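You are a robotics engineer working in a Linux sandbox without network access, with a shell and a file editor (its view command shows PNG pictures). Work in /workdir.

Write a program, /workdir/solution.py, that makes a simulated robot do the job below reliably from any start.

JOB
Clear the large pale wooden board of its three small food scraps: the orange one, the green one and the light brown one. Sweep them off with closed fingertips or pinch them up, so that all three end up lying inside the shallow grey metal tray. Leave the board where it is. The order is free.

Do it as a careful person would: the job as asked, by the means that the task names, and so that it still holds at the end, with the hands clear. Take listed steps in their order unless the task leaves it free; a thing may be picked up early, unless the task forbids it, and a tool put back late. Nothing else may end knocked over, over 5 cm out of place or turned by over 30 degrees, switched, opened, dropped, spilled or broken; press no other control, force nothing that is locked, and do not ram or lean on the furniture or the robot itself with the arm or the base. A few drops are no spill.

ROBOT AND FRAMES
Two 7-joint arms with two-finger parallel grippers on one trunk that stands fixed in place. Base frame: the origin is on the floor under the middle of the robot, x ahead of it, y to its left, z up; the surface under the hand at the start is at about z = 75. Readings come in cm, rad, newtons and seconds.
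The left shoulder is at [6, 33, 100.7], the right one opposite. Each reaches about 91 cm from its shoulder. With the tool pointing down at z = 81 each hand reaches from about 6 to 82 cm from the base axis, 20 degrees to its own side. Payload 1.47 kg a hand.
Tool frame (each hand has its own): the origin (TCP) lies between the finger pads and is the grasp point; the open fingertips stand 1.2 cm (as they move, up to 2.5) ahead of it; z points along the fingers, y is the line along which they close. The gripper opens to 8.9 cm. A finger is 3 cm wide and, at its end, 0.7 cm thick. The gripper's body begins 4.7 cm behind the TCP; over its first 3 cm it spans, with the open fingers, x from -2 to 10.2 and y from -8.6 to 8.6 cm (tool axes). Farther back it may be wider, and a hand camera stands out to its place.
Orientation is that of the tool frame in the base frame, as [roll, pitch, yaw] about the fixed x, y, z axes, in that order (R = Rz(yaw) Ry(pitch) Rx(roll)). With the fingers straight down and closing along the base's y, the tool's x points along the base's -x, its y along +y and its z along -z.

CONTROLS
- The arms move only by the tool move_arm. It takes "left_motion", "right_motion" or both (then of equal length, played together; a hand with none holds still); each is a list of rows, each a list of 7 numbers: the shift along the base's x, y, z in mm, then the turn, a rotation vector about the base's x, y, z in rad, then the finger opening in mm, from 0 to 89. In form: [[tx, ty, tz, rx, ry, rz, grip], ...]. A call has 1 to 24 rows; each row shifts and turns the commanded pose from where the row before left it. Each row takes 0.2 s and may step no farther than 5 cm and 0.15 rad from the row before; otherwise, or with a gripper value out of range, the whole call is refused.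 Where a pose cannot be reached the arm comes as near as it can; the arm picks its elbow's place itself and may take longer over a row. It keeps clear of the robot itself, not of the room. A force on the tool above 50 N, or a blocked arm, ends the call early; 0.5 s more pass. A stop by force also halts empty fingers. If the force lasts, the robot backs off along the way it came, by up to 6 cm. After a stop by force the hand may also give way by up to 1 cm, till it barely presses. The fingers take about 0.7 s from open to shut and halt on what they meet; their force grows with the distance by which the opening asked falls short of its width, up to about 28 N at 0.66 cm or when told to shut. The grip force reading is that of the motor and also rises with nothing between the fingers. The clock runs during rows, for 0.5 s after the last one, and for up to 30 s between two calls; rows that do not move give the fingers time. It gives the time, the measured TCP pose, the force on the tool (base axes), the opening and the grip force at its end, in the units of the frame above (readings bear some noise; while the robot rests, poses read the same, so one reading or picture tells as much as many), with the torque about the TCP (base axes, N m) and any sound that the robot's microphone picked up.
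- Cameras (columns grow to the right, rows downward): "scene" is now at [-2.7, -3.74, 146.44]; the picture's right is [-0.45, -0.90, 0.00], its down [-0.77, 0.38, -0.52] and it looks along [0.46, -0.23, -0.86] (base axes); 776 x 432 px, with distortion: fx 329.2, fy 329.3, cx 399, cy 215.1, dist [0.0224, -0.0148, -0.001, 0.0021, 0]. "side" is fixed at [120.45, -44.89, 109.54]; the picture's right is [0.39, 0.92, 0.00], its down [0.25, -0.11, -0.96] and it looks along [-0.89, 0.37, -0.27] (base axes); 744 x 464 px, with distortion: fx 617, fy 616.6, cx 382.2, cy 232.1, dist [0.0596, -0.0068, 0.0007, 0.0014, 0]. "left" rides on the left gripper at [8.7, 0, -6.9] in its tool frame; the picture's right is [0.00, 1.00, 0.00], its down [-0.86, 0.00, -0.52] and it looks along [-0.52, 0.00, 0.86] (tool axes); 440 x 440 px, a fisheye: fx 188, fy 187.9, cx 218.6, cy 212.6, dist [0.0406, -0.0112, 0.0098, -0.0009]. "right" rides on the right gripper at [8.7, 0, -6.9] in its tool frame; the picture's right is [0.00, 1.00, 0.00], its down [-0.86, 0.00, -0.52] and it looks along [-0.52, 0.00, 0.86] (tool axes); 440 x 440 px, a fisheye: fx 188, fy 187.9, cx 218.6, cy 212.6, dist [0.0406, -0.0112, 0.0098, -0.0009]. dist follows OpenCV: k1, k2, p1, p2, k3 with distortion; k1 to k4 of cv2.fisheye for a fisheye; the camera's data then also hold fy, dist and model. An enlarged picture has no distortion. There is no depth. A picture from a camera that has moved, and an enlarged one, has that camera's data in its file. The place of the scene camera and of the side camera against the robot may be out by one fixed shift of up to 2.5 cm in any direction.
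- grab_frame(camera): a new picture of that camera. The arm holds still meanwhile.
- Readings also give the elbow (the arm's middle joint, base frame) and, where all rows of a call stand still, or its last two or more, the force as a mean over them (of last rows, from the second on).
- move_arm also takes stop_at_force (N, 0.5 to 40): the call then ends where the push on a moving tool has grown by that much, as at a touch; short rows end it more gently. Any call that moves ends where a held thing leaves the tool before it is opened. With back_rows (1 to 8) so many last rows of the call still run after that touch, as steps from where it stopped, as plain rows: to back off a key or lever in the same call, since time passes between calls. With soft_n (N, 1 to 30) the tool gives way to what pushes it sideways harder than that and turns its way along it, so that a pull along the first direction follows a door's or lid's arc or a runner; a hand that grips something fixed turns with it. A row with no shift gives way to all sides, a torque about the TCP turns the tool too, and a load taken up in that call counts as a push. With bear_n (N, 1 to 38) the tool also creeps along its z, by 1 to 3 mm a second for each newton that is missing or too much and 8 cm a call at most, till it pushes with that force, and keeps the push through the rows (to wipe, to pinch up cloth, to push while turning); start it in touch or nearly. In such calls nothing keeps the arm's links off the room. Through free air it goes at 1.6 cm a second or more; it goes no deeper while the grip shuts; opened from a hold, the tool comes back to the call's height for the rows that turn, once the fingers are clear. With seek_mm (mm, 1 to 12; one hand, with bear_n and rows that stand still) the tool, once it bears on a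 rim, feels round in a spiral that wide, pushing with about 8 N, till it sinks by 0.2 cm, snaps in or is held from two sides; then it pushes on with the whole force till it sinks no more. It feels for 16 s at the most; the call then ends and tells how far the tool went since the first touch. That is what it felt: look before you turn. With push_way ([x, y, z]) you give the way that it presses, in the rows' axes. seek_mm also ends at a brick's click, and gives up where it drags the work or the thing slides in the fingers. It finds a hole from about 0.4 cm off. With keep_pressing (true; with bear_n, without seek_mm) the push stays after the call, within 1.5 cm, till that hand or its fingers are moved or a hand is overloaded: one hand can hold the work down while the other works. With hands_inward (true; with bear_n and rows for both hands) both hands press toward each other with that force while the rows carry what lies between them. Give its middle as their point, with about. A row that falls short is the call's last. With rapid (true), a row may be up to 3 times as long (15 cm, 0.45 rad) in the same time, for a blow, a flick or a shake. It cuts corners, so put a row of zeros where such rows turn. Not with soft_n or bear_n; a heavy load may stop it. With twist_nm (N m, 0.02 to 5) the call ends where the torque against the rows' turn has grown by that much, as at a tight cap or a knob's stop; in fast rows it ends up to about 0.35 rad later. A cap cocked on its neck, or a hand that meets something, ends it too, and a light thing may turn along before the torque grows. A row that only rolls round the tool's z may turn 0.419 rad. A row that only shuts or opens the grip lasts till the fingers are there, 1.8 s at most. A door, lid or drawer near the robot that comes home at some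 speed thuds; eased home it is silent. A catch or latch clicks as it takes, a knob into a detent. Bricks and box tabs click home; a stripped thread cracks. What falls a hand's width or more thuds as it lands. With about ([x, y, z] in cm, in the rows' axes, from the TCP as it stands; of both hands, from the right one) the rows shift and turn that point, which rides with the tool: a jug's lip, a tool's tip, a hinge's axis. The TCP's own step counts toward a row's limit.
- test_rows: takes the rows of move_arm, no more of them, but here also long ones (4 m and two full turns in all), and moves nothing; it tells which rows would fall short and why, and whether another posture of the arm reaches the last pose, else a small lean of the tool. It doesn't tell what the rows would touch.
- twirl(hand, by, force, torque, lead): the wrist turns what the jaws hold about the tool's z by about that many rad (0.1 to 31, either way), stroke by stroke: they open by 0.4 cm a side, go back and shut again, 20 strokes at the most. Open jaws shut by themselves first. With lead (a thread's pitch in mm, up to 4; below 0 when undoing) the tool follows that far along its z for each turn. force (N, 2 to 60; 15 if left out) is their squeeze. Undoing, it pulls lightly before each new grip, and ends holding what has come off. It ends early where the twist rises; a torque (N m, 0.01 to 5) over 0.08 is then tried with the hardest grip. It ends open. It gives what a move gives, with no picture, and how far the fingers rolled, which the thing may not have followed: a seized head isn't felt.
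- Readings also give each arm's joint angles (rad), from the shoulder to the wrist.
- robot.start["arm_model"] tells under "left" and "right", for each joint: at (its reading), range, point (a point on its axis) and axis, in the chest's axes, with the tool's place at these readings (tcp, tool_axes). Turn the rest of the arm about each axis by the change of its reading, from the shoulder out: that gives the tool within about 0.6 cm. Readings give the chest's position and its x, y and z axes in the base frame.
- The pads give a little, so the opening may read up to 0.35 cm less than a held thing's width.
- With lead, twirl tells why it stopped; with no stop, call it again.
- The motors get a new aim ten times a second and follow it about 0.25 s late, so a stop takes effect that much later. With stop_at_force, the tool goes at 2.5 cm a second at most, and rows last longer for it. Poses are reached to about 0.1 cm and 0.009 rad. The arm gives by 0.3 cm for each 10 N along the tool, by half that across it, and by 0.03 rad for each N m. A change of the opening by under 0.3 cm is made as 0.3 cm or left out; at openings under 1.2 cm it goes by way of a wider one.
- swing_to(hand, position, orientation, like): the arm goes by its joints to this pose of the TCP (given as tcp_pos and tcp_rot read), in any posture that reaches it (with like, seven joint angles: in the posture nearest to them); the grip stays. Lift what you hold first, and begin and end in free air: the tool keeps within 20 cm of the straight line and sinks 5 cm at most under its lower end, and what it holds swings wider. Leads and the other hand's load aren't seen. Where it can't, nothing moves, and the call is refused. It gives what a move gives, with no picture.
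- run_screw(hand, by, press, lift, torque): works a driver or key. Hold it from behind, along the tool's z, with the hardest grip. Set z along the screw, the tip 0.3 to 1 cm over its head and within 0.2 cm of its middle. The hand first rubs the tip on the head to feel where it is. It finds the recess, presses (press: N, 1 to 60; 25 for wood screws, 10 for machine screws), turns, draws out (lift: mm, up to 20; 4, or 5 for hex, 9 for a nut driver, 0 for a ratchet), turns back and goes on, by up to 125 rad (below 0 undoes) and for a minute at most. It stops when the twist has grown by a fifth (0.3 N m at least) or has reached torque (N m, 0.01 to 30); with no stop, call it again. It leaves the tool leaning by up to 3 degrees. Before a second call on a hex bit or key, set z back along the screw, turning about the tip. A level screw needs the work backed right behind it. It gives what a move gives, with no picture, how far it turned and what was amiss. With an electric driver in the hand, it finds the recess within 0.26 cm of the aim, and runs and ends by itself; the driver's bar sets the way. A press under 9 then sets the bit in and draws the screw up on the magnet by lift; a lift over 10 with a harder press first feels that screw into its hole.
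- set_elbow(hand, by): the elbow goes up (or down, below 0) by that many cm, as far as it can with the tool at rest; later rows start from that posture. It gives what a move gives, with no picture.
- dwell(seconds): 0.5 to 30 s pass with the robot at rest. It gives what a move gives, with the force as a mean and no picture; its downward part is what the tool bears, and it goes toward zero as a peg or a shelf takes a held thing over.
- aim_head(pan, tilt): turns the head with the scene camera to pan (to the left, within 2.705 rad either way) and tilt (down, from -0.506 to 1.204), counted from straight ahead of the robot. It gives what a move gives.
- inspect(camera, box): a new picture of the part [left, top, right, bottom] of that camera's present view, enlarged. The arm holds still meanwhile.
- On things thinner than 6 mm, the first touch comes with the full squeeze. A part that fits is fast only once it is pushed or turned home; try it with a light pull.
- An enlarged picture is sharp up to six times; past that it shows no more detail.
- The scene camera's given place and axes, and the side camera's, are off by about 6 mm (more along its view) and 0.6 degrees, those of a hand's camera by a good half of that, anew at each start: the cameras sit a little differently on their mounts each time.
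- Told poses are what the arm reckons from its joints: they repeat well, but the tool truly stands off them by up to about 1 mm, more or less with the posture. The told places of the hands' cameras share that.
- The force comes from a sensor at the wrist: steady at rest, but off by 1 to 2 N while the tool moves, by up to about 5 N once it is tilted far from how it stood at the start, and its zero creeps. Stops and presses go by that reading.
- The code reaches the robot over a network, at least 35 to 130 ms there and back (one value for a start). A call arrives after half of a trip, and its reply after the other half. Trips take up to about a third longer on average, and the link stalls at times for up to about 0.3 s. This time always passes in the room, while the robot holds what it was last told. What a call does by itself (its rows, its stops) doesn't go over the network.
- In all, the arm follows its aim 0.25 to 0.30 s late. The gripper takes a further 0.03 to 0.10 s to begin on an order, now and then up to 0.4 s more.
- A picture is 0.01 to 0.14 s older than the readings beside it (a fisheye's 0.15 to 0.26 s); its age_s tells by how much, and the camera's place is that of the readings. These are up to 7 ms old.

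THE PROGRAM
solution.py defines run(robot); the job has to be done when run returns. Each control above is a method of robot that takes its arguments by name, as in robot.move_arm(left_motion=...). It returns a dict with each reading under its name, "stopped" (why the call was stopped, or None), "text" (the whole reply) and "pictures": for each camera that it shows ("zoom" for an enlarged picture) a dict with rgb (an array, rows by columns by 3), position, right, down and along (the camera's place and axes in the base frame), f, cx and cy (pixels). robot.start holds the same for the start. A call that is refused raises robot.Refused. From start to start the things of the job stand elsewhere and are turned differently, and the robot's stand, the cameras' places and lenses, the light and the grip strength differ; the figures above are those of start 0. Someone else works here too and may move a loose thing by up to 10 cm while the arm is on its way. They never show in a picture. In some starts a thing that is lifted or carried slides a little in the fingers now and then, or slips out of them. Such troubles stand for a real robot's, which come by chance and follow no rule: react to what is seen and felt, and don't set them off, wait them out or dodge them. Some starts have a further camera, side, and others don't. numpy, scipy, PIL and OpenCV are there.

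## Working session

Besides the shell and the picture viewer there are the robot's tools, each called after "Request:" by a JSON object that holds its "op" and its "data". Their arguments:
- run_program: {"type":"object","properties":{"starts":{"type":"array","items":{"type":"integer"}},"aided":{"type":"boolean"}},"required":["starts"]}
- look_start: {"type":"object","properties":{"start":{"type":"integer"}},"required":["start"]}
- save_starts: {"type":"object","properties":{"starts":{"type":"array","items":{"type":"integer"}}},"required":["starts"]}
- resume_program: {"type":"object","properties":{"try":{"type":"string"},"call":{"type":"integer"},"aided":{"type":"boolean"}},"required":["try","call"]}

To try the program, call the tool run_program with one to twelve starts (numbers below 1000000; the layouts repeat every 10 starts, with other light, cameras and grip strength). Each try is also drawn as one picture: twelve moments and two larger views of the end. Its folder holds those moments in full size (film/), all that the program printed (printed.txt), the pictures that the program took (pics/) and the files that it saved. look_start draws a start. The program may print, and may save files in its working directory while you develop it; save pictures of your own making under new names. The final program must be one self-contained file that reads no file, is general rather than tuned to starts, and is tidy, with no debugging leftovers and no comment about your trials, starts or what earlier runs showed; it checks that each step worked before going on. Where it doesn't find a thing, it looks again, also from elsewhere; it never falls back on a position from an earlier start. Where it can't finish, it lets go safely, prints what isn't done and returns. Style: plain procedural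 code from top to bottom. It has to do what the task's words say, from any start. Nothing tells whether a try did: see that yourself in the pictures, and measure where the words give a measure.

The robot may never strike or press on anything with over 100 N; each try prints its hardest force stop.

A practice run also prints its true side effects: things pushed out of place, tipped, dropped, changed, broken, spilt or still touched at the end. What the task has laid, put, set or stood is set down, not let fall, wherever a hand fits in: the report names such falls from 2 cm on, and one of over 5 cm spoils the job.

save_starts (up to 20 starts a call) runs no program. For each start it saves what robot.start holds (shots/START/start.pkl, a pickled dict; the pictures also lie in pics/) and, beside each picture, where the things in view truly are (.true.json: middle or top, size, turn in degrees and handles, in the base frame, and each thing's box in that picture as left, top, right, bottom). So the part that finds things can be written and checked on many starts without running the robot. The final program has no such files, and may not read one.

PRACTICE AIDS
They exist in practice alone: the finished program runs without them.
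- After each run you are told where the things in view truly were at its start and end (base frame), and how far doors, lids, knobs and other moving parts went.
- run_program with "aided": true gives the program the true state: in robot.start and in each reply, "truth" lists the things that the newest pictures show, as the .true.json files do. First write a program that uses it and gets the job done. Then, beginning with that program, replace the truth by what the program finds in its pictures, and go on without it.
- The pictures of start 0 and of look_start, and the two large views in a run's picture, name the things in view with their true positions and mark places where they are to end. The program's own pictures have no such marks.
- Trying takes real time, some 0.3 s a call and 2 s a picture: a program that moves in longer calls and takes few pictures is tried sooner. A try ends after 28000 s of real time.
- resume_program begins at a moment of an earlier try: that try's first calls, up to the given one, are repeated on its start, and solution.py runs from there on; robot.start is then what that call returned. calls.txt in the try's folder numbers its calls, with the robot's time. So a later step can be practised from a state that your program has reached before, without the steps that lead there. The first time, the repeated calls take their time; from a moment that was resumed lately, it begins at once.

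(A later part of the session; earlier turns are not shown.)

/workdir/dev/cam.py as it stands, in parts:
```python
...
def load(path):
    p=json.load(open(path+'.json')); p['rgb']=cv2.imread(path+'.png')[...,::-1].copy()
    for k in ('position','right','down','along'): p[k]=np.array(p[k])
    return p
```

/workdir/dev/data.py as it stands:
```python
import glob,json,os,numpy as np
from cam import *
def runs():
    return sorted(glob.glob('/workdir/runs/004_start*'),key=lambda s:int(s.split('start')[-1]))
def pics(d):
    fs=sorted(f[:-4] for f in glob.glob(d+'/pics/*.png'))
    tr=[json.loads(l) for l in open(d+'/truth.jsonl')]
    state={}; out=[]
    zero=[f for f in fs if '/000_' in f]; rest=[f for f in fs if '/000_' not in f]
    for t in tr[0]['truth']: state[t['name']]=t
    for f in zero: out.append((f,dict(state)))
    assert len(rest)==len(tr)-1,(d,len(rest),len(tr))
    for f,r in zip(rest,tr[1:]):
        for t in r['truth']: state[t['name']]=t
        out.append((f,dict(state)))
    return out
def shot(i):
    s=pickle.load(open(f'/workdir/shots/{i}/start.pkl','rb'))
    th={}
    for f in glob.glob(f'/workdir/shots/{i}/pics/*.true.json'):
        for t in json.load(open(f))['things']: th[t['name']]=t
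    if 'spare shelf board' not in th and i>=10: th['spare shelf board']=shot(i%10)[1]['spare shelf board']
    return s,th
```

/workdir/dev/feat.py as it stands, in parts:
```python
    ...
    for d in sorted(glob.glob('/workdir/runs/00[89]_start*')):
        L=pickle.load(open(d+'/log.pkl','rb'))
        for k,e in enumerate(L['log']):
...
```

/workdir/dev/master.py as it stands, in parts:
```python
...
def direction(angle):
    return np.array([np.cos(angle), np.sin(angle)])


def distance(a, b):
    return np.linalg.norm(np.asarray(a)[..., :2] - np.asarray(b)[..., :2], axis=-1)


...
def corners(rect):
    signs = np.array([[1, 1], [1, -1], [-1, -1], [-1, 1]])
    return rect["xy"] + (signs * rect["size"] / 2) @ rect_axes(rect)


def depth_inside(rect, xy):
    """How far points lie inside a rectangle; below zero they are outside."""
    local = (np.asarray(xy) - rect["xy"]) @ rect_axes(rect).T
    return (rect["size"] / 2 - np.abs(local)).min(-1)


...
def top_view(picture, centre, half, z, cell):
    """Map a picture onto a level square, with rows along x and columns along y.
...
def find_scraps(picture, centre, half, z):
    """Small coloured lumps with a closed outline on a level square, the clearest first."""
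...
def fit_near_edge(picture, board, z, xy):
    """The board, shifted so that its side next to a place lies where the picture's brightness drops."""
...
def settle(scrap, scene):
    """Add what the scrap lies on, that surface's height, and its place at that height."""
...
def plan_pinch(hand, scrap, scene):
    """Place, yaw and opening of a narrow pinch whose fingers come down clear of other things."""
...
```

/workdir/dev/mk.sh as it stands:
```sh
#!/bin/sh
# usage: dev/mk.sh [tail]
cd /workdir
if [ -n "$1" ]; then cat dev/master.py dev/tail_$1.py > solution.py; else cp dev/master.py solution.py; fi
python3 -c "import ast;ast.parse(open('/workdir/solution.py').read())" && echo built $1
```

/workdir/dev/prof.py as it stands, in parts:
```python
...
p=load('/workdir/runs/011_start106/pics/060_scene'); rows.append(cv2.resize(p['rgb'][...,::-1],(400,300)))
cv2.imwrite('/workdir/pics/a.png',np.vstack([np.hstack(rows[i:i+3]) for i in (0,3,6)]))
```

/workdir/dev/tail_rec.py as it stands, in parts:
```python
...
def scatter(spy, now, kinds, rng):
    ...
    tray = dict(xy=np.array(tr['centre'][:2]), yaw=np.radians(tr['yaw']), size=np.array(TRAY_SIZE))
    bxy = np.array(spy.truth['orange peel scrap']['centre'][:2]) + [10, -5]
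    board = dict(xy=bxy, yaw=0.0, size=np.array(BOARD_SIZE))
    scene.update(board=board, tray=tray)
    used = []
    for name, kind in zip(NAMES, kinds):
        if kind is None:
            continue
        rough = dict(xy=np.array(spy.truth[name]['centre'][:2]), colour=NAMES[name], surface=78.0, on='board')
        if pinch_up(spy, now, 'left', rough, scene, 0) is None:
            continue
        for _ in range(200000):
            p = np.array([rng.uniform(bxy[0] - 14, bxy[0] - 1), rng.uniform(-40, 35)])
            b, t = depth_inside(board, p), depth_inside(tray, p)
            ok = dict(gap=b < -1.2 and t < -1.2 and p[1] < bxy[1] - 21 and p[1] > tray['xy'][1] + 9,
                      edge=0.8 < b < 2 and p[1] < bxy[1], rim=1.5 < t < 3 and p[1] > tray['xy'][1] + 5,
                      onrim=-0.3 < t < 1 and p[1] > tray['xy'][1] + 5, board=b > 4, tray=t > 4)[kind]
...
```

Request:
{"op": "run_program", "data": {"starts": [224,227,228,230,233,235], "aided": true}}

```text
start 224: the program crashed; ended at 22 s after 9 calls; force stops 0; side effects: none; picture: runs/012_start224/film.png
truly, at the start (base frame, cm): orange peel scrap middle [42.5, 20.5, 78.8], turned 90.0 degrees; cookie sheet middle [42.6, -26.2, 76.0], turned 9.0 degrees; potato scrap middle [47.7, 11.6, 78.7], turned 91.0 degrees; lime scrap middle [54.4, 23.4, 78.7], turned 90.0 degrees; spare shelf board middle [52.5, 15.5, 76.5], turned -180.0 degrees; orange middle [65.3, -22.5, 78.8]; apple middle [70.0, -15.3, 78.8], turned 90.0 degrees; calculator TOTAL key middle [69.3, 39.7, 76.8], slid to -0.0 (shut 0.0, open 0.2); fruit bowl middle [70.0, -20.0, 78.6], turned 90.0 degrees; calculator TIMES key middle [69.3, 42.9, 76.8], slid to -0.0 (shut 0.0, open 0.2);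 calculator PLUS key middle [72.0, 39.7, 76.8], slid to -0.0 (shut 0.0, open 0.2); water bill envelope middle [47.0, 53.0, 75.2], turned 96.0 degrees; calculator 00 key middle [69.3, 46.1, 76.8], slid to -0.0 (shut 0.0, open 0.2); calculator 3 key middle [72.0, 42.9, 76.8], slid to -0.0 (shut 0.0, open 0.2); apple middle [74.1, -22.3, 78.8], turned -170.0 degrees; calculator MINUS key middle [74.7, 39.7, 76.8], slid to -0.0 (shut 0.0, open 0.2)
truly, at the end (base frame, cm): orange peel scrap middle [42.5, 20.5, 78.8], turned 90.0 degrees; cookie sheet middle [42.6, -26.2, 76.0], turned 9.0 degrees; potato scrap middle [47.7, 11.6, 78.7], turned 91.0 degrees; lime scrap middle [54.4, 23.4, 78.7], turned 90.0 degrees; spare shelf board middle [52.5, 15.5, 76.5], turned -180.0 degrees; apple middle [70.0, -15.3, 78.8], turned 90.0 degrees; orange middle [65.3, -22.5, 78.8]; fruit bowl middle [70.0, -20.0, 78.6], turned 90.0 degrees; apple middle [74.1, -22.3, 78.8], turned -170.0 degrees
truly, parts that move: calculator TOTAL key slides from 0 (shut) to 2 (open) mm: -0 at the start, -0 to -0 on the way, -0 at the end; calculator TIMES key slides from 0 (shut) to 2 (open) mm: -0 at the start, -0 to -0 on the way, -0 at the end; calculator PLUS key slides from 0 (shut) to 2 (open) mm: -0 at the start, -0 to -0 on the way, -0 at the end; calculator 00 key slides from 0 (shut) to 2 (open) mm: -0 at the start, -0 to -0 on the way, -0 at the end; calculator 3 key slides from 0 (shut) to 2 (open) mm: -0 at the start, -0 to -0 on the way, -0 at the end; calculator MINUS key slides from 0 (shut) to 2 (open) mm: -0 at the start, -0 to -0 on the way, -0 at the end; calculator 2 key slides from 0 (shut) to 2 (open) mm: -0 at the start, -0 to -0 on the way, -0 at the end; calculator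 6 key slides from 0 (shut) to 2 (open) mm: -0 at the start, -0 to -0 on the way, -0 at the end
Traceback (most recent call last):
  File "solution.py", line 788, in run
    scatter(spy, now, kinds, rng)
    ~~~~~~~^^^^^^^^^^^^^^^^^^^^^^
  File "solution.py", line 764, in scatter
    if pinch_up(spy, now, 'left', rough, scene, 0) is None:
       ~~~~~~~~^^^^^^^^^^^^^^^^^^^^^^^^^^^^^^^^^^^
  File "solution.py", line 571, in pinch_up
    scrap, local = look_from_above(robot, now, hand, rough, scene, tries)
                   ~~~~~~~~~~~~~~~^^^^^^^^^^^^^^^^^^^^^^^^^^^^^^^^^^^^^^^
  File "solution.py", line 557, in look_from_above
    picture, close = look_at(robot, hand, rough["xy"], 6.5, rough["z"])
                                                            ~~~~~^^^^^
KeyError: 'z'

start 227: the program crashed; ended at 21 s after 8 calls; force stops 0; side effects: none; picture: runs/012_start227/film.png
truly, at the start (base frame, cm): orange peel scrap middle [42.5, 20.5, 78.8], turned 90.0 degrees; cookie sheet middle [42.7, -28.3, 76.0], turned 16.0 degrees; potato scrap middle [47.7, 11.6, 78.7], turned 91.0 degrees; lime scrap middle [54.4, 23.4, 78.7], turned 90.0 degrees; spare shelf board middle [52.5, 15.5, 76.5], turned -180.0 degrees; water bill envelope middle [47.0, 53.0, 75.2], turned 96.0 degrees; orange middle [65.3, -22.5, 78.8]; apple middle [70.0, -15.3, 78.8], turned 90.0 degrees
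truly, at the end (base frame, cm): orange peel scrap middle [42.5, 20.5, 78.8], turned 90.0 degrees; cookie sheet middle [42.7, -28.3, 76.0], turned 16.0 degrees; potato scrap middle [47.7, 11.6, 78.7], turned 91.0 degrees; lime scrap middle [54.4, 23.4, 78.7], turned 90.0 degrees; spare shelf board middle [52.5, 15.5, 76.5], turned -180.0 degrees; apple middle [70.0, -15.3, 78.8], turned 90.0 degrees; orange middle [65.3, -22.5, 78.8]; fruit bowl middle [70.0, -20.0, 78.6], turned 90.0 degrees; apple middle [74.1, -22.4, 78.8], turned -170.0 degrees
truly, parts that move: calculator 00 key slides from 0 (shut) to 2 (open) mm: -0 at the start, -0 to -0 on the way, -0 at the end; calculator TIMES key slides from 0 (shut) to 2 (open) mm: -0 at the start, -0 to -0 on the way, -0 at the end; calculator 0 key slides from 0 (shut) to 2 (open) mm: -0 at the start, -0 to -0 on the way, -0 at the end; calculator TOTAL key slides from 0 (shut) to 2 (open) mm: -0 at the start, -0 to -0 on the way, -0 at the end; calculator 2 key slides from 0 (shut) to 2 (open) mm: -0 at the start, -0 to -0 on the way, -0 at the end; calculator 3 key slides from 0 (shut) to 2 (open) mm: -0 at the start, -0 to -0 on the way, -0 at the end; calculator 1 key slides from 0 (shut) to 2 (open) mm: -0 at the start, -0 to -0 on the way, -0 at the end; calculator PLUS key slides from 0 (shut) to 2 (open) mm: -0 at the start, -0 to -0 on the way, -0 at the end
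Traceback (most recent call last):
  File "solution.py", line 788, in run
    scatter(spy, now, kinds, rng)
    ~~~~~~~^^^^^^^^^^^^^^^^^^^^^^
  File "solution.py", line 764, in scatter
    if pinch_up(spy, now, 'left', rough, scene, 0) is None:
       ~~~~~~~~^^^^^^^^^^^^^^^^^^^^^^^^^^^^^^^^^^^
  File "solution.py", line 571, in pinch_up
    scrap, local = look_from_above(robot, now, hand, rough, scene, tries)
                   ~~~~~~~~~~~~~~~^^^^^^^^^^^^^^^^^^^^^^^^^^^^^^^^^^^^^^^
  File "solution.py", line 557, in look_from_above
    picture, close = look_at(robot, hand, rough["xy"], 6.5, rough["z"])
                                                            ~~~~~^^^^^
KeyError: 'z'

start 228: the program crashed; ended at 21 s after 8 calls; force stops 0; side effects: none; picture: runs/012_start228/film.png
truly, at the start (base frame, cm): orange peel scrap middle [37.5, 15.5, 78.8], turned 90.0 degrees; cookie sheet middle [35.7, -32.5, 76.0], turned -177.0 degrees; potato scrap middle [42.7, 6.6, 78.7], turned 91.0 degrees; lime scrap middle [49.4, 18.4, 78.7], turned 90.0 degrees; spare shelf board middle [47.5, 10.5, 76.5], turned -180.0 degrees; orange middle [60.3, -27.5, 78.8]; apple middle [65.0, -20.3, 78.8], turned 90.0 degrees; calculator TOTAL key middle [64.3, 34.7, 76.8], slid to -0.0 (shut 0.0, open 0.2); water bill envelope middle [42.0, 48.0, 75.2], turned 96.0 degrees; calculator TIMES key middle [64.3, 37.9, 76.8], slid to -0.0 (shut 0.0, open 0.2); fruit bowl middle [65.0, -25.0, 78.6], turned 90.0 degrees; calculator PLUS key middle [67.0, 34.7, 76.8], slid to -0.0 (shut 0.0, open 0.2); calculator 00 key middle [64.3, 41.1, 76.8], slid to -0.0 (shut 0.0, open 0.2); calculator 3 key middle [67.0, 37.9, 76.8], slid to -0.0 (shut 0.0, open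 0.2); apple middle [69.1, -27.3, 78.8], turned -170.0 degrees; calculator MINUS key middle [69.7, 34.7, 76.8], slid to -0.0 (shut 0.0, open 0.2)
truly, at the end (base frame, cm): orange peel scrap middle [37.5, 15.5, 78.8], turned 90.0 degrees; cookie sheet middle [35.7, -32.5, 76.0], turned -177.0 degrees; potato scrap middle [42.7, 6.6, 78.7], turned 91.0 degrees; lime scrap middle [49.4, 18.4, 78.7], turned 90.0 degrees; spare shelf board middle [47.5, 10.5, 76.5], turned -180.0 degrees; apple middle [65.0, -20.3, 78.8], turned 90.0 degrees; orange middle [60.3, -27.5, 78.8]; fruit bowl middle [65.0, -25.0, 78.6], turned 90.0 degrees; apple middle [69.1, -27.3, 78.8], turned -170.0 degrees
truly, parts that move: calculator TOTAL key slides from 0 (shut) to 2 (open) mm: -0 at the start, -0 to -0 on the way, -0 at the end; calculator TIMES key slides from 0 (shut) to 2 (open) mm: -0 at the start, -0 to -0 on the way, -0 at the end; calculator PLUS key slides from 0 (shut) to 2 (open) mm: -0 at the start, -0 to -0 on the way, -0 at the end; calculator 00 key slides from 0 (shut) to 2 (open) mm: -0 at the start, -0 to -0 on the way, -0 at the end; calculator 3 key slides from 0 (shut) to 2 (open) mm: -0 at the start, -0 to -0 on the way, -0 at the end; calculator MINUS key slides from 0 (shut) to 2 (open) mm: -0 at the start, -0 to -0 on the way, -0 at the end; calculator 0 key slides from 0 (shut) to 2 (open) mm: -0 at the start, -0 to -0 on the way, -0 at the end; calculator 2 key slides from 0 (shut) to 2 (open) mm: -0 at the start, -0 to -0 on the way, -0 at the end
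Traceback (most recent call last):
  File "solution.py", line 788, in run
    scatter(spy, now, kinds, rng)
    ~~~~~~~^^^^^^^^^^^^^^^^^^^^^^
  File "solution.py", line 764, in scatter
    if pinch_up(spy, now, 'left', rough, scene, 0) is None:
       ~~~~~~~~^^^^^^^^^^^^^^^^^^^^^^^^^^^^^^^^^^^
  File "solution.py", line 571, in pinch_up
    scrap, local = look_from_above(robot, now, hand, rough, scene, tries)
                   ~~~~~~~~~~~~~~~^^^^^^^^^^^^^^^^^^^^^^^^^^^^^^^^^^^^^^^
  File "solution.py", line 557, in look_from_above
    picture, close = look_at(robot, hand, rough["xy"], 6.5, rough["z"])
                                                            ~~~~~^^^^^
KeyError: 'z'

start 230: the program crashed; ended at 21 s after 8 calls; force stops 0; side effects: none; picture: runs/012_start230/film.png
truly, at the start (base frame, cm): orange peel scrap middle [47.5, 15.5, 78.8], turned 90.0 degrees; cookie sheet middle [47.9, -31.0, 76.0], turned -10.0 degrees; potato scrap middle [52.7, 6.6, 78.7], turned 91.0 degrees; lime scrap middle [59.4, 18.4, 78.7], turned 90.0 degrees; spare shelf board middle [57.5, 10.5, 76.5], turned -180.0 degrees; water bill envelope middle [52.0, 48.0, 75.2], turned 96.0 degrees; calculator TOTAL key middle [74.3, 34.7, 76.8], slid to -0.0 (shut 0.0, open 0.2); calculator TIMES key middle [74.3, 37.9, 76.8], slid to -0.0 (shut 0.0, open 0.2)
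truly, at the end (base frame, cm): orange peel scrap middle [47.5, 15.5, 78.8], turned 90.0 degrees; cookie sheet middle [47.9, -31.0, 76.0], turned -10.0 degrees; potato scrap middle [52.7, 6.6, 78.7], turned 91.0 degrees; lime scrap middle [59.4, 18.4, 78.7], turned 90.0 degrees; spare shelf board middle [57.5, 10.5, 76.5], turned -180.0 degrees; apple middle [75.0, -20.3, 78.8], turned 90.0 degrees; orange middle [70.3, -27.5, 78.8]; fruit bowl middle [75.0, -25.0, 78.6], turned 90.0 degrees; apple middle [79.1, -27.3, 78.8], turned -170.0 degrees
truly, parts that move: calculator TOTAL key slides from 0 (shut) to 2 (open) mm: -0 at the start, -0 to -0 on the way, -0 at the end; calculator TIMES key slides from 0 (shut) to 2 (open) mm: -0 at the start, -0 to -0 on the way, -0 at the end; calculator 0 key slides from 0 (shut) to 2 (open) mm: -0 at the start, -0 to -0 on the way, -0 at the end
Traceback (most recent call last):
  File "solution.py", line 788, in run
    scatter(spy, now, kinds, rng)
    ~~~~~~~^^^^^^^^^^^^^^^^^^^^^^
  File "solution.py", line 764, in scatter
    if pinch_up(spy, now, 'left', rough, scene, 0) is None:
       ~~~~~~~~^^^^^^^^^^^^^^^^^^^^^^^^^^^^^^^^^^^
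  File "solution.py", line 571, in pinch_up
    scrap, local = look_from_above(robot, now, hand, rough, scene, tries)
                   ~~~~~~~~~~~~~~~^^^^^^^^^^^^^^^^^^^^^^^^^^^^^^^^^^^^^^^
  File "solution.py", line 557, in look_from_above
    picture, close = look_at(robot, hand, rough["xy"], 6.5, rough["z"])
                                                            ~~~~~^^^^^
KeyError: 'z'

start 233: the program crashed; ended at 20 s after 8 calls; force stops 0; side effects: none; picture: runs/012_start233/film.png
truly, at the start (base frame, cm): orange peel scrap middle [42.5, 25.5, 78.8], turned 90.0 degrees; cookie sheet middle [43.3, -23.9, 76.0], turned 9.0 degrees; potato scrap middle [47.7, 16.6, 78.7], turned 91.0 degrees; lime scrap middle [54.4, 28.4, 78.7], turned 90.0 degrees; spare shelf board middle [52.5, 20.5, 76.5], turned -180.0 degrees; orange middle [65.3, -17.5, 78.8]; apple middle [70.0, -10.3, 78.8], turned 90.0 degrees
truly, at the end (base frame, cm): orange peel scrap middle [42.5, 25.5, 78.8], turned 90.0 degrees; cookie sheet middle [43.3, -23.9, 76.0], turned 9.0 degrees; potato scrap middle [47.7, 16.6, 78.7], turned 91.0 degrees; lime scrap middle [54.4, 28.4, 78.7], turned 90.0 degrees; spare shelf board middle [52.5, 20.5, 76.5], turned -180.0 degrees; apple middle [70.0, -10.3, 78.8], turned 90.0 degrees; orange middle [65.3, -17.5, 78.8]; fruit bowl middle [70.0, -15.0, 78.6], turned 90.0 degrees; apple middle [74.1, -17.3, 78.8], turned -170.0 degrees
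truly, parts that move: calculator TOTAL key slides from 0 (shut) to 2 (open) mm: -0 at the start, -0 to -0 on the way, -0 at the end; calculator TIMES key slides from 0 (shut) to 2 (open) mm: -0 at the start, -0 to -0 on the way, -0 at the end; calculator 00 key slides from 0 (shut) to 2 (open) mm: -0 at the start, -0 to -0 on the way, -0 at the end; calculator 0 key slides from 0 (shut) to 2 (open) mm: -0 at the start, -0 to -0 on the way, -0 at the end; calculator PLUS key slides from 0 (shut) to 2 (open) mm: -0 at the start, -0 to -0 on the way, -0 at the end; calculator 3 key slides from 0 (shut) to 2 (open) mm: -0 at the start, -0 to -0 on the way, -0 at the end; calculator 2 key slides from 0 (shut) to 2 (open) mm: -0 at the start, -0 to -0 on the way, -0 at the end
Traceback (most recent call last):
  File "solution.py", line 788, in run
    scatter(spy, now, kinds, rng)
    ~~~~~~~^^^^^^^^^^^^^^^^^^^^^^
  File "solution.py", line 764, in scatter
    if pinch_up(spy, now, 'left', rough, scene, 0) is None:
       ~~~~~~~~^^^^^^^^^^^^^^^^^^^^^^^^^^^^^^^^^^^
  File "solution.py", line 571, in pinch_up
    scrap, local = look_from_above(robot, now, hand, rough, scene, tries)
                   ~~~~~~~~~~~~~~~^^^^^^^^^^^^^^^^^^^^^^^^^^^^^^^^^^^^^^^
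  File "solution.py", line 557, in look_from_above
    picture, close = look_at(robot, hand, rough["xy"], 6.5, rough["z"])
                                                            ~~~~~^^^^^
KeyError: 'z'

start 235: the program crashed; ended at 21 s after 8 calls; force stops 0; side effects: none; picture: runs/012_start235/film.png
truly, at the start (base frame, cm): orange peel scrap middle [37.5, 20.5, 78.8], turned 90.0 degrees; cookie sheet middle [38.9, -27.7, 76.0], turned -89.0 degrees; potato scrap middle [42.7, 11.6, 78.7], turned 91.0 degrees; lime scrap middle [49.4, 23.4, 78.7], turned 90.0 degrees; orange middle [60.3, -22.5, 78.8]; apple middle [65.0, -15.3, 78.8], turned 90.0 degrees; fruit bowl middle [65.0, -20.0, 78.6], turned 90.0 degrees; spare shelf board middle [47.5, 15.5, 76.5], turned -180.0 degrees; apple middle [69.1, -22.4, 78.8], turned -170.0 degrees; calculator TOTAL key middle [64.3, 39.7, 76.8], slid to -0.0 (shut 0.0, open 0.2)
truly, at the end (base frame, cm): orange peel scrap middle [37.5, 20.5, 78.8], turned 90.0 degrees; cookie sheet middle [38.9, -27.7, 76.0], turned -89.0 degrees; potato scrap middle [42.7, 11.6, 78.7], turned 91.0 degrees; lime scrap middle [49.4, 23.4, 78.7], turned 90.0 degrees; spare shelf board middle [47.5, 15.5, 76.5], turned -180.0 degrees; apple middle [65.0, -15.3, 78.8], turned 90.0 degrees; orange middle [60.3, -22.5, 78.8]; fruit bowl middle [65.0, -20.0, 78.6], turned 90.0 degrees; apple middle [69.1, -22.4, 78.8], turned -170.0 degrees
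truly, parts that move: calculator TOTAL key slides from 0 (shut) to 2 (open) mm: -0 at the start, -0 to -0 on the way, -0 at the end; calculator 00 key slides from 0 (shut) to 2 (open) mm: -0 at the start, -0 to -0 on the way, -0 at the end; calculator TIMES key slides from 0 (shut) to 2 (open) mm: -0 at the start, -0 to -0 on the way, -0 at the end; calculator 0 key slides from 0 (shut) to 2 (open) mm: -0 at the start, -0 to -0 on the way, -0 at the end; calculator 2 key slides from 0 (shut) to 2 (open) mm: -0 at the start, -0 to -0 on the way, -0 at the end; calculator 3 key slides from 0 (shut) to 2 (open) mm: -0 at the start, -0 to -0 on the way, -0 at the end; calculator 1 key slides from 0 (shut) to 2 (open) mm: -0 at the start, -0 to -0 on the way, -0 at the end; calculator PLUS key slides from 0 (shut) to 2 (open) mm: -0 at the start, -0 to -0 on the way, -0 at the end
Traceback (most recent call last):
  File "solution.py", line 788, in run
    scatter(spy, now, kinds, rng)
    ~~~~~~~^^^^^^^^^^^^^^^^^^^^^^
  File "solution.py", line 764, in scatter
    if pinch_up(spy, now, 'left', rough, scene, 0) is None:
       ~~~~~~~~^^^^^^^^^^^^^^^^^^^^^^^^^^^^^^^^^^^
  File "solution.py", line 571, in pinch_up
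    scrap, local = look_from_above(robot, now, hand, rough, scene, tries)
                   ~~~~~~~~~~~~~~~^^^^^^^^^^^^^^^^^^^^^^^^^^^^^^^^^^^^^^^
  File "solution.py", line 557, in look_from_above
    picture, close = look_at(robot, hand, rough["xy"], 6.5, rough["z"])
                                                            ~~~~~^^^^^
KeyError: 'z'
```

```bash
cd /workdir; sed -i "s/surface=78.0, on='board')/surface=78.0, z=78.8, on='board')/" dev/tail_rec.py dev/tail_spy.py dev/tail_awk.py; dev/mk.sh rec
```

```text
built rec
```

Request:
{"op": "run_program", "data": {"starts": [224,227,228,230], "aided": true}}

```text
start 224: the program ran to its end; ended at 337 s after 215 calls; force stops 0; side effects: none; picture: runs/013_start224/film.png
truly, at the start (base frame, cm): orange peel scrap middle [42.5, 20.5, 78.8], turned 90.0 degrees; cookie sheet middle [42.6, -26.2, 76.0], turned 9.0 degrees; potato scrap middle [47.7, 11.6, 78.7], turned 91.0 degrees; lime scrap middle [54.4, 23.4, 78.7], turned 90.0 degrees; spare shelf board middle [52.5, 15.5, 76.5], turned -180.0 degrees; orange middle [65.3, -22.5, 78.8]; apple middle [70.0, -15.3, 78.8], turned 90.0 degrees; calculator TOTAL key middle [69.3, 39.7, 76.8], slid to -0.0 (shut 0.0, open 0.2); fruit bowl middle [70.0, -20.0, 78.6], turned 90.0 degrees; calculator TIMES key middle [69.3, 42.9, 76.8], slid to -0.0 (shut 0.0, open 0.2); calculator PLUS key middle [72.0, 39.7, 76.8], slid to -0.0 (shut 0.0, open 0.2); water bill envelope middle [47.0, 53.0, 75.2], turned 96.0 degrees; calculator 00 key middle [69.3, 46.1, 76.8], slid to -0.0 (shut 0.0, open 0.2); calculator 3 key middle [72.0, 42.9, 76.8], slid to -0.0 (shut 0.0, open 0.2); apple middle [74.1, -22.3, 78.8], turned -170.0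 degrees; calculator MINUS key middle [74.7, 39.7, 76.8], slid to -0.0 (shut 0.0, open 0.2)
truly, at the end (base frame, cm): orange peel scrap middle [50.1, -19.9, 75.9], turned 68.0 degrees; cookie sheet middle [42.2, -26.7, 76.0], turned 10.0 degrees; potato scrap middle [45.3, -25.6, 76.1], turned -105.0 degrees; lime scrap middle [43.3, -18.5, 76.1], turned -121.0 degrees; water bill envelope middle [47.0, 53.0, 75.2], turned 96.0 degrees; junk mail envelope middle [48.0, 67.0, 76.0], turned 94.0 degrees; junk mail envelope middle [48.0, 67.0, 75.6], turned 91.0 degrees; junk mail envelope middle [48.0, 67.0, 75.2], turned 88.0 degrees; calculator 00 key middle [69.3, 46.1, 76.8], slid to -0.0 (shut 0.0, open 0.2); calculator TIMES key middle [69.3, 42.9, 76.8], slid to -0.0 (shut 0.0, open 0.2); calculator 0 key middle [69.3, 49.3, 76.8], slid to -0.0 (shut 0.0, open 0.2); calculator TOTAL key middle [69.3, 39.7, 76.8], slid to -0.0 (shut 0.0, open 0.2); calculator 2 key middle [72.0, 46.1, 76.8], slid to -0.0 (shut 0.0, open 0.2); calculator 3 key middle [72.0, 42.9, 76.8], slid to -0.0 (shut 0.0, open 0.2); calculator 1 key middle [72.0, 49.3, 76.8], slid to -0.0 (shut 0.0, open 0.2); calculator PLUS key middle [72.0, 39.7, 76.8], slid to -0.0 (shut 0.0, open 0.2)
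truly, parts that move: calculator TOTAL key slides from 0 (shut) to 2 (open) mm: -0 at the start, -0 to -0 on the way, -0 at the end; calculator TIMES key slides from 0 (shut) to 2 (open) mm: -0 at the start, -0 to -0 on the way, -0 at the end; calculator PLUS key slides from 0 (shut) to 2 (open) mm: -0 at the start, -0 to -0 on the way, -0 at the end; calculator 00 key slides from 0 (shut) to 2 (open) mm: -0 at the start, -0 to -0 on the way, -0 at the end; calculator 3 key slides from 0 (shut) to 2 (open) mm: -0 at the start, -0 to -0 on the way, -0 at the end; calculator MINUS key slides from 0 (shut) to 2 (open) mm: -0 at the start, -0 to -0 on the way, -0 at the end; calculator 2 key slides from 0 (shut) to 2 (open) mm: -0 at the start, -0 to -0 on the way, -0 at the end; calculator 6 key slides from 0 (shut) to 2 (open) mm: -0 at the start, -0 to -0 on the way, -0 at the end
scattered [('pot', 'gap', [41.8, -7.7, 75.7], 13), ('ora', 'tray', [50.6, -19.5, 75.9], 131), ('lim', 'gap', [49.9, -7.1, 76.1], 62)]
  seen ora/tr/50,-20 gre/ta/51,-8 lig/ta/48,-8 lig/ta/65,-19
The fingers did not come down beside the green scrap.
  seen ora/tr/50,-20 gre/ta/50,-8 lig/ta/65,-19 lig/ta/47,-8
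The fingers did not come down beside the green scrap.
  seen ora/tr/50,-20 gre/ta/51,-8 lig/ta/65,-19
The fingers did not come down beside the green scrap.
  seen ora/tr/50,-20 gre/ta/51,-8 lig/ta/65,-19 lig/ta/48,-8
The fingers did not come down beside the green scrap.
  seen ora/tr/50,-20 gre/ta/50,-8 lig/ta/65,-19
The light brown scrap is not where it was seen.
  seen ora/tr/50,-20 gre/ta/50,-8 lig/ta/65,-19 lig/ta/47,-8
The fingers did not come down beside the orange scrap.
  seen ora/tr/50,-20 gre/ta/50,-8 lig/ta/47,-8 lig/ta/65,-19
The fingers did not come down beside the green scrap.
  seen ora/tr/50,-20 gre/ta/50,-8 lig/ta/65,-19
The fingers did not come down beside the green scrap.
  seen ora/tr/50,-20 gre/ta/50,-8 lig/ta/65,-19
The green scrap was set down on the tray.
  seen ora/tr/50,-20 gre/tr/44,-19
The light brown scrap was set down on the tray.
  seen ora/tr/50,-20 gre/tr/44,-19 lig/tr/46,-26
Done: the three scraps lie in the tray and the board is clear.

start 227: the program ran to its end; ended at 217 s after 118 calls; force stops 0; side effects: none; picture: runs/013_start227/film.png
truly, at the start (base frame, cm): orange peel scrap middle [42.5, 20.5, 78.8], turned 90.0 degrees; cookie sheet middle [42.7, -28.3, 76.0], turned 16.0 degrees; potato scrap middle [47.7, 11.6, 78.7], turned 91.0 degrees; lime scrap middle [54.4, 23.4, 78.7], turned 90.0 degrees; spare shelf board middle [52.5, 15.5, 76.5], turned -180.0 degrees; water bill envelope middle [47.0, 53.0, 75.2], turned 96.0 degrees; orange middle [65.3, -22.5, 78.8]; apple middle [70.0, -15.3, 78.8], turned 90.0 degrees
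truly, at the end (base frame, cm): orange peel scrap middle [44.8, -29.7, 76.2], turned 8.0 degrees; cookie sheet middle [42.7, -28.3, 76.0], turned 15.0 degrees; potato scrap middle [38.3, -23.7, 76.1], turned 28.0 degrees; lime scrap middle [44.9, -21.1, 76.1], turned -95.0 degrees; water bill envelope middle [47.0, 53.0, 75.2], turned 96.0 degrees; junk mail envelope middle [48.0, 67.0, 76.0], turned 94.0 degrees; junk mail envelope middle [48.0, 67.0, 75.6], turned 91.0 degrees; junk mail envelope middle [48.0, 67.0, 75.2], turned 88.0 degrees; calculator 00 key middle [69.3, 46.1, 76.8], slid to -0.0 (shut 0.0, open 0.2); calculator TIMES key middle [69.3, 42.9, 76.8], slid to -0.0 (shut 0.0, open 0.2); calculator 0 key middle [69.3, 49.3, 76.8], slid to -0.0 (shut 0.0, open 0.2); calculator TOTAL key middle [69.3, 39.7, 76.8], slid to -0.0 (shut 0.0, open 0.2); calculator 2 key middle [72.0, 46.1, 76.8], slid to -0.0 (shut 0.0, open 0.2); calculator 3 key middle [72.0, 42.9, 76.8], slid to -0.0 (shut 0.0, open 0.2); calculator 1 key middle [72.0, 49.3, 76.8], slid to -0.0 (shut 0.0, open 0.2); calculator PLUS key middle [72.0, 39.7, 76.8], slid to -0.0 (shut 0.0, open 0.2)
truly, parts that move: calculator 00 key slides from 0 (shut) to 2 (open) mm: -0 at the start, -0 to -0 on the way, -0 at the end; calculator TIMES key slides from 0 (shut) to 2 (open) mm: -0 at the start, -0 to -0 on the way, -0 at the end; calculator 0 key slides from 0 (shut) to 2 (open) mm: -0 at the start, -0 to -0 on the way, -0 at the end; calculator TOTAL key slides from 0 (shut) to 2 (open) mm: -0 at the start, -0 to -0 on the way, -0 at the end; calculator 2 key slides from 0 (shut) to 2 (open) mm: -0 at the start, -0 to -0 on the way, -0 at the end; calculator 3 key slides from 0 (shut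) to 2 (open) mm: -0 at the start, -0 to -0 on the way, -0 at the end; calculator 1 key slides from 0 (shut) to 2 (open) mm: -0 at the start, -0 to -0 on the way, -0 at the end; calculator PLUS key slides from 0 (shut) to 2 (open) mm: -0 at the start, -0 to -0 on the way, -0 at the end
scattered [('pot', 'tray', [38.3, -23.7, 76.1], 13), ('ora', 'gap', [41.9, -9.3, 75.8], 5), ('lim', 'gap', [51.9, -8.6, 75.7], 8)]
  seen lig/tr/38,-24 ora/ta/41,-10 gre/ta/51,-10 ora/ta/28,-24
The orange scrap is not where it was seen.
  seen lig/tr/38,-24 ora/ta/41,-10 gre/ta/51,-10
The orange scrap did not arrive over the tray.
  seen lig/tr/38,-24 ora/bo/39,-7 gre/ta/51,-9
The green scrap was set down on the tray.
  seen gre/tr/44,-22 lig/tr/38,-24 ora/bo/39,-7
The orange scrap was set down on the tray.
  seen ora/tr/45,-30 gre/tr/45,-21 lig/tr/39,-24
Done: the three scraps lie in the tray and the board is clear.

start 228: the program ran to its end; ended at 175 s after 94 calls; force stops 0; side effects: none; picture: runs/013_start228/film.png
truly, at the start (base frame, cm): orange peel scrap middle [37.5, 15.5, 78.8], turned 90.0 degrees; cookie sheet middle [35.7, -32.5, 76.0], turned -177.0 degrees; potato scrap middle [42.7, 6.6, 78.7], turned 91.0 degrees; lime scrap middle [49.4, 18.4, 78.7], turned 90.0 degrees; spare shelf board middle [47.5, 10.5, 76.5], turned -180.0 degrees; orange middle [60.3, -27.5, 78.8]; apple middle [65.0, -20.3, 78.8], turned 90.0 degrees; calculator TOTAL key middle [64.3, 34.7, 76.8], slid to -0.0 (shut 0.0, open 0.2); water bill envelope middle [42.0, 48.0, 75.2], turned 96.0 degrees; calculator TIMES key middle [64.3, 37.9, 76.8], slid to -0.0 (shut 0.0, open 0.2); fruit bowl middle [65.0, -25.0, 78.6], turned 90.0 degrees; calculator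 PLUS key middle [67.0, 34.7, 76.8], slid to -0.0 (shut 0.0, open 0.2); calculator 00 key middle [64.3, 41.1, 76.8], slid to -0.0 (shut 0.0, open 0.2); calculator 3 key middle [67.0, 37.9, 76.8], slid to -0.0 (shut 0.0, open 0.2); apple middle [69.1, -27.3, 78.8], turned -170.0 degrees; calculator MINUS key middle [69.7, 34.7, 76.8], slid to -0.0 (shut 0.0, open 0.2)
truly, at the end (base frame, cm): orange peel scrap middle [36.3, -24.9, 76.2], turned 50.0 degrees; cookie sheet middle [35.7, -32.5, 76.0], turned -177.0 degrees; potato scrap middle [42.4, -26.2, 76.0], turned 106.0 degrees; lime scrap middle [37.7, -32.8, 76.1], turned -148.0 degrees; water bill envelope middle [42.0, 48.0, 75.2], turned 96.0 degrees; junk mail envelope middle [43.0, 62.0, 76.0], turned 94.0 degrees; junk mail envelope middle [43.0, 62.0, 75.6], turned 91.0 degrees; junk mail envelope middle [43.0, 62.0, 75.2], turned 88.0 degrees; calculator 0 key middle [64.3, 44.3, 76.8], slid to -0.0 (shut 0.0, open 0.2); calculator 00 key middle [64.3, 41.1, 76.8], slid to -0.0 (shut 0.0, open 0.2); orange middle [60.3, -27.5, 78.8]; calculator TIMES key middle [64.3, 37.9, 76.8], slid to -0.0 (shut 0.0, open 0.2); calculator TOTAL key middle [64.3, 34.7, 76.8], slid to -0.0 (shut 0.0, open 0.2); calculator 1 key middle [67.0, 44.3, 76.8], slid to -0.0 (shut 0.0, open 0.2); calculator 2 key middle [67.0, 41.1, 76.8], slid to -0.0 (shut 0.0, open 0.2); calculator 3 key middle [67.0, 37.9, 76.8], slid to -0.0 (shut 0.0, open 0.2)
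truly, parts that move: calculator TOTAL key slides from 0 (shut) to 2 (open) mm: -0 at the start, -0 to -0 on the way, -0 at the end; calculator TIMES key slides from 0 (shut) to 2 (open) mm: -0 at the start, -0 to -0 on the way, -0 at the end; calculator PLUS key slides from 0 (shut) to 2 (open) mm: -0 at the start, -0 to -0 on the way, -0 at the end; calculator 00 key slides from 0 (shut) to 2 (open) mm: -0 at the start, -0 to -0 on the way, -0 at the end; calculator 3 key slides from 0 (shut) to 2 (open) mm: -0 at the start, -0 to -0 on the way, -0 at the end; calculator MINUS key slides from 0 (shut) to 2 (open) mm: -0 at the start, -0 to -0 on the way, -0 at the end; calculator 0 key slides from 0 (shut) to 2 (open) mm: -0 at the start, -0 to -0 on the way, -0 at the end; calculator 2 key slides from 0 (shut) to 2 (open) mm: -0 at the start, -0 to -0 on the way, -0 at the end
scattered [('pot', 'gap', [41.6, -14.6, 76.3], 108), ('ora', 'tray', [36.3, -24.9, 76.2], 5), ('lim', 'gap', [35.0, -12.4, 75.7], 8)]
  seen ora/tr/36,-25 gre/ta/35,-13 lig/ta/42,-15
The light brown scrap was set down on the tray.
  seen ora/tr/36,-25 lig/tr/42,-26 gre/ta/35,-13
The green scrap was set down on the tray.
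  seen ora/tr/36,-25 gre/tr/37,-33 lig/tr/42,-26
Done: the three scraps lie in the tray and the board is clear.

start 230: the program ran to its end; ended at 239 s after 137 calls; force stops 0; side effects: none; picture: runs/013_start230/film.png
truly, at the start (base frame, cm): orange peel scrap middle [47.5, 15.5, 78.8], turned 90.0 degrees; cookie sheet middle [47.9, -31.0, 76.0], turned -10.0 degrees; potato scrap middle [52.7, 6.6, 78.7], turned 91.0 degrees; lime scrap middle [59.4, 18.4, 78.7], turned 90.0 degrees; spare shelf board middle [57.5, 10.5, 76.5], turned -180.0 degrees; water bill envelope middle [52.0, 48.0, 75.2], turned 96.0 degrees; calculator TOTAL key middle [74.3, 34.7, 76.8], slid to -0.0 (shut 0.0, open 0.2); calculator TIMES key middle [74.3, 37.9, 76.8], slid to -0.0 (shut 0.0, open 0.2)
truly, at the end (base frame, cm): orange peel scrap middle [50.1, -25.6, 76.2], turned -111.0 degrees; cookie sheet middle [47.9, -31.0, 76.0], turned -10.0 degrees; potato scrap middle [47.3, -19.4, 76.1], turned 99.0 degrees; lime scrap middle [43.5, -24.3, 76.1], turned -6.0 degrees; water bill envelope middle [52.0, 48.0, 75.2], turned 96.0 degrees; junk mail envelope middle [53.0, 62.0, 76.0], turned 94.0 degrees; junk mail envelope middle [53.0, 62.0, 75.6], turned 91.0 degrees; junk mail envelope middle [53.0, 62.0, 75.2], turned 88.0 degrees; orange middle [70.3, -27.5, 78.8]; junk mail envelope middle [53.0, 75.0, 76.0], turned 94.0 degrees; junk mail envelope middle [53.0, 75.0, 75.6], turned 91.0 degrees; calculator 0 key middle [74.3, 44.3, 76.8], slid to -0.0 (shut 0.0, open 0.2)
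truly, parts that move: calculator TOTAL key slides from 0 (shut) to 2 (open) mm: -0 at the start, -0 to -0 on the way, -0 at the end; calculator TIMES key slides from 0 (shut) to 2 (open) mm: -0 at the start, -0 to -0 on the way, -0 at the end; calculator 0 key slides from 0 (shut) to 2 (open) mm: -0 at the start, -0 to -0 on the way, -0 at the end; calculator PLUS key slides from 0 (shut) to 2 (open) mm: -0 at the start, -0 to -0 on the way, -0 at the end; calculator MINUS key slides from 0 (shut) to 2 (open) mm: -0 at the start, -0 to -0 on the way, -0 at the end; calculator 3 key slides from 0 (shut) to 2 (open) mm: -0 at the start, -0 to -0 on the way, -0 at the end; calculator 00 key slides from 0 (shut) to 2 (open) mm: -0 at the start, -0 to -0 on the way, -0 at the end; calculator CLEAR key slides from 0 (shut) to 2 (open) mm: -0 at the start, -0 to -0 on the way, -0 at the end
scattered [('pot', 'tray', [47.3, -19.4, 76.1], 13), ('ora', 'gap', [56.0, -12.6, 75.8], 5), ('lim', 'gap', [49.9, -13.0, 75.7], 171)]
  seen lig/tr/48,-20 gre/ta/50,-13 ora/ta/56,-13
The fingers did not come down beside the green scrap.
  seen lig/tr/48,-20 gre/ta/50,-13 ora/ta/56,-13
The fingers did not come down beside the green scrap.
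  seen lig/tr/48,-20 gre/ta/50,-13 ora/ta/56,-13
The orange scrap was set down on the tray.
  seen ora/tr/50,-25 lig/tr/48,-20 gre/ta/50,-13
The fingers did not come down beside the green scrap.
  seen ora/tr/50,-25 lig/tr/48,-20 gre/ta/50,-13
The green scrap was set down on the tray.
  seen ora/tr/50,-25 gre/tr/43,-24 lig/tr/47,-19
Done: the three scraps lie in the tray and the board is clear.
```

```bash
cd /workdir; cat > dev/dbg4.py <<'E'
from feat import *
def rgb(T):
    l,r,y=T.transpose(2,0,1); m=l+y/3; b=l-2*y/3
    return np.clip(np.exp(np.stack([b,m-r/2,m+r/2],-1))-12,0,255).astype(np.uint8)
ims=[]
for d in sys.argv[1:]:
    L=pickle.load(open(d+'/log.pkl','rb')); scene=None
    for e in L:
        scene=e.get('scene',scene)
        if e['half']!=6.5: continue
        rough=min(scene['scraps'],key=lambda s:distance(s['xy'],e['centre'])); rough=dict(rough,xy=e['centre'])
        close=find_scraps(e['picture'],e['centre'],6.5,e['z'])
        close.sort(key=lambda s: distance(s["xy"], rough["xy"]) + 3 * (s["colour"] != rough["colour"]))
        tone,o,_,_=top_view(e['picture'],e['centre'],7,77,0.06); im=np.ascontiguousarray(rgb(tone))
        px=lambda p:np.round((np.asarray(p)-o)[...,::-1]/0.06).astype(np.int32)
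        if close and distance(close[0]['xy'],rough['xy'])<4.2:
            board, tray = [dict(scene[name], xy=scene[name]["xy"] + close[0]["xy"] - rough["xy"]) for name in ("board", "tray")]
            if abs(depth_inside(board, close[0]["xy"])) < 3.0: board = fit_near_edge(e['picture'], board, 78, close[0]["xy"])
            local=dict(scene,board=board,tray=tray,scraps=close[1:]); s=settle(close[0],local)
            xy,yaw,op=plan_pinch('left',s,local)
            for r in (board,tray): cv2.polylines(im,[px(corners(r))],True,(0,255,0),1)
            cv2.polylines(im,[px(s['xy']+s['outline'])],True,(255,0,0),1)
            f,c=direction(yaw),direction(yaw+np.pi/2)
            for b in (-1,1): cv2.polylines(im,[px([xy+a*f+b*(op/2+t)*c for a,t in((-1.5,0),(1.5,0),(1.5,.7),(-1.5,.7))])],True,(0,0,255),1)
            cv2.putText(im,s['on']+' '+s['colour'],(2,228),0,0.4,(255,255,255),1)
        cv2.putText(im,d[-3:]+' %s %.0f,%.0f'%(rough['colour'][:3],*rough['xy']),(2,12),0,0.4,(0,255,255),1); ims.append(im)
while len(ims)%6: ims.append(ims[0]*0)
cv2.imwrite('/workdir/pics/a.png',np.vstack([np.hstack(ims[i:i+6]) for i in range(0,len(ims),6)]))
E
python3 dev/dbg4.py runs/013_start224 runs/013_start227 runs/013_start228 runs/013_start230
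```

```text
(no output)
```

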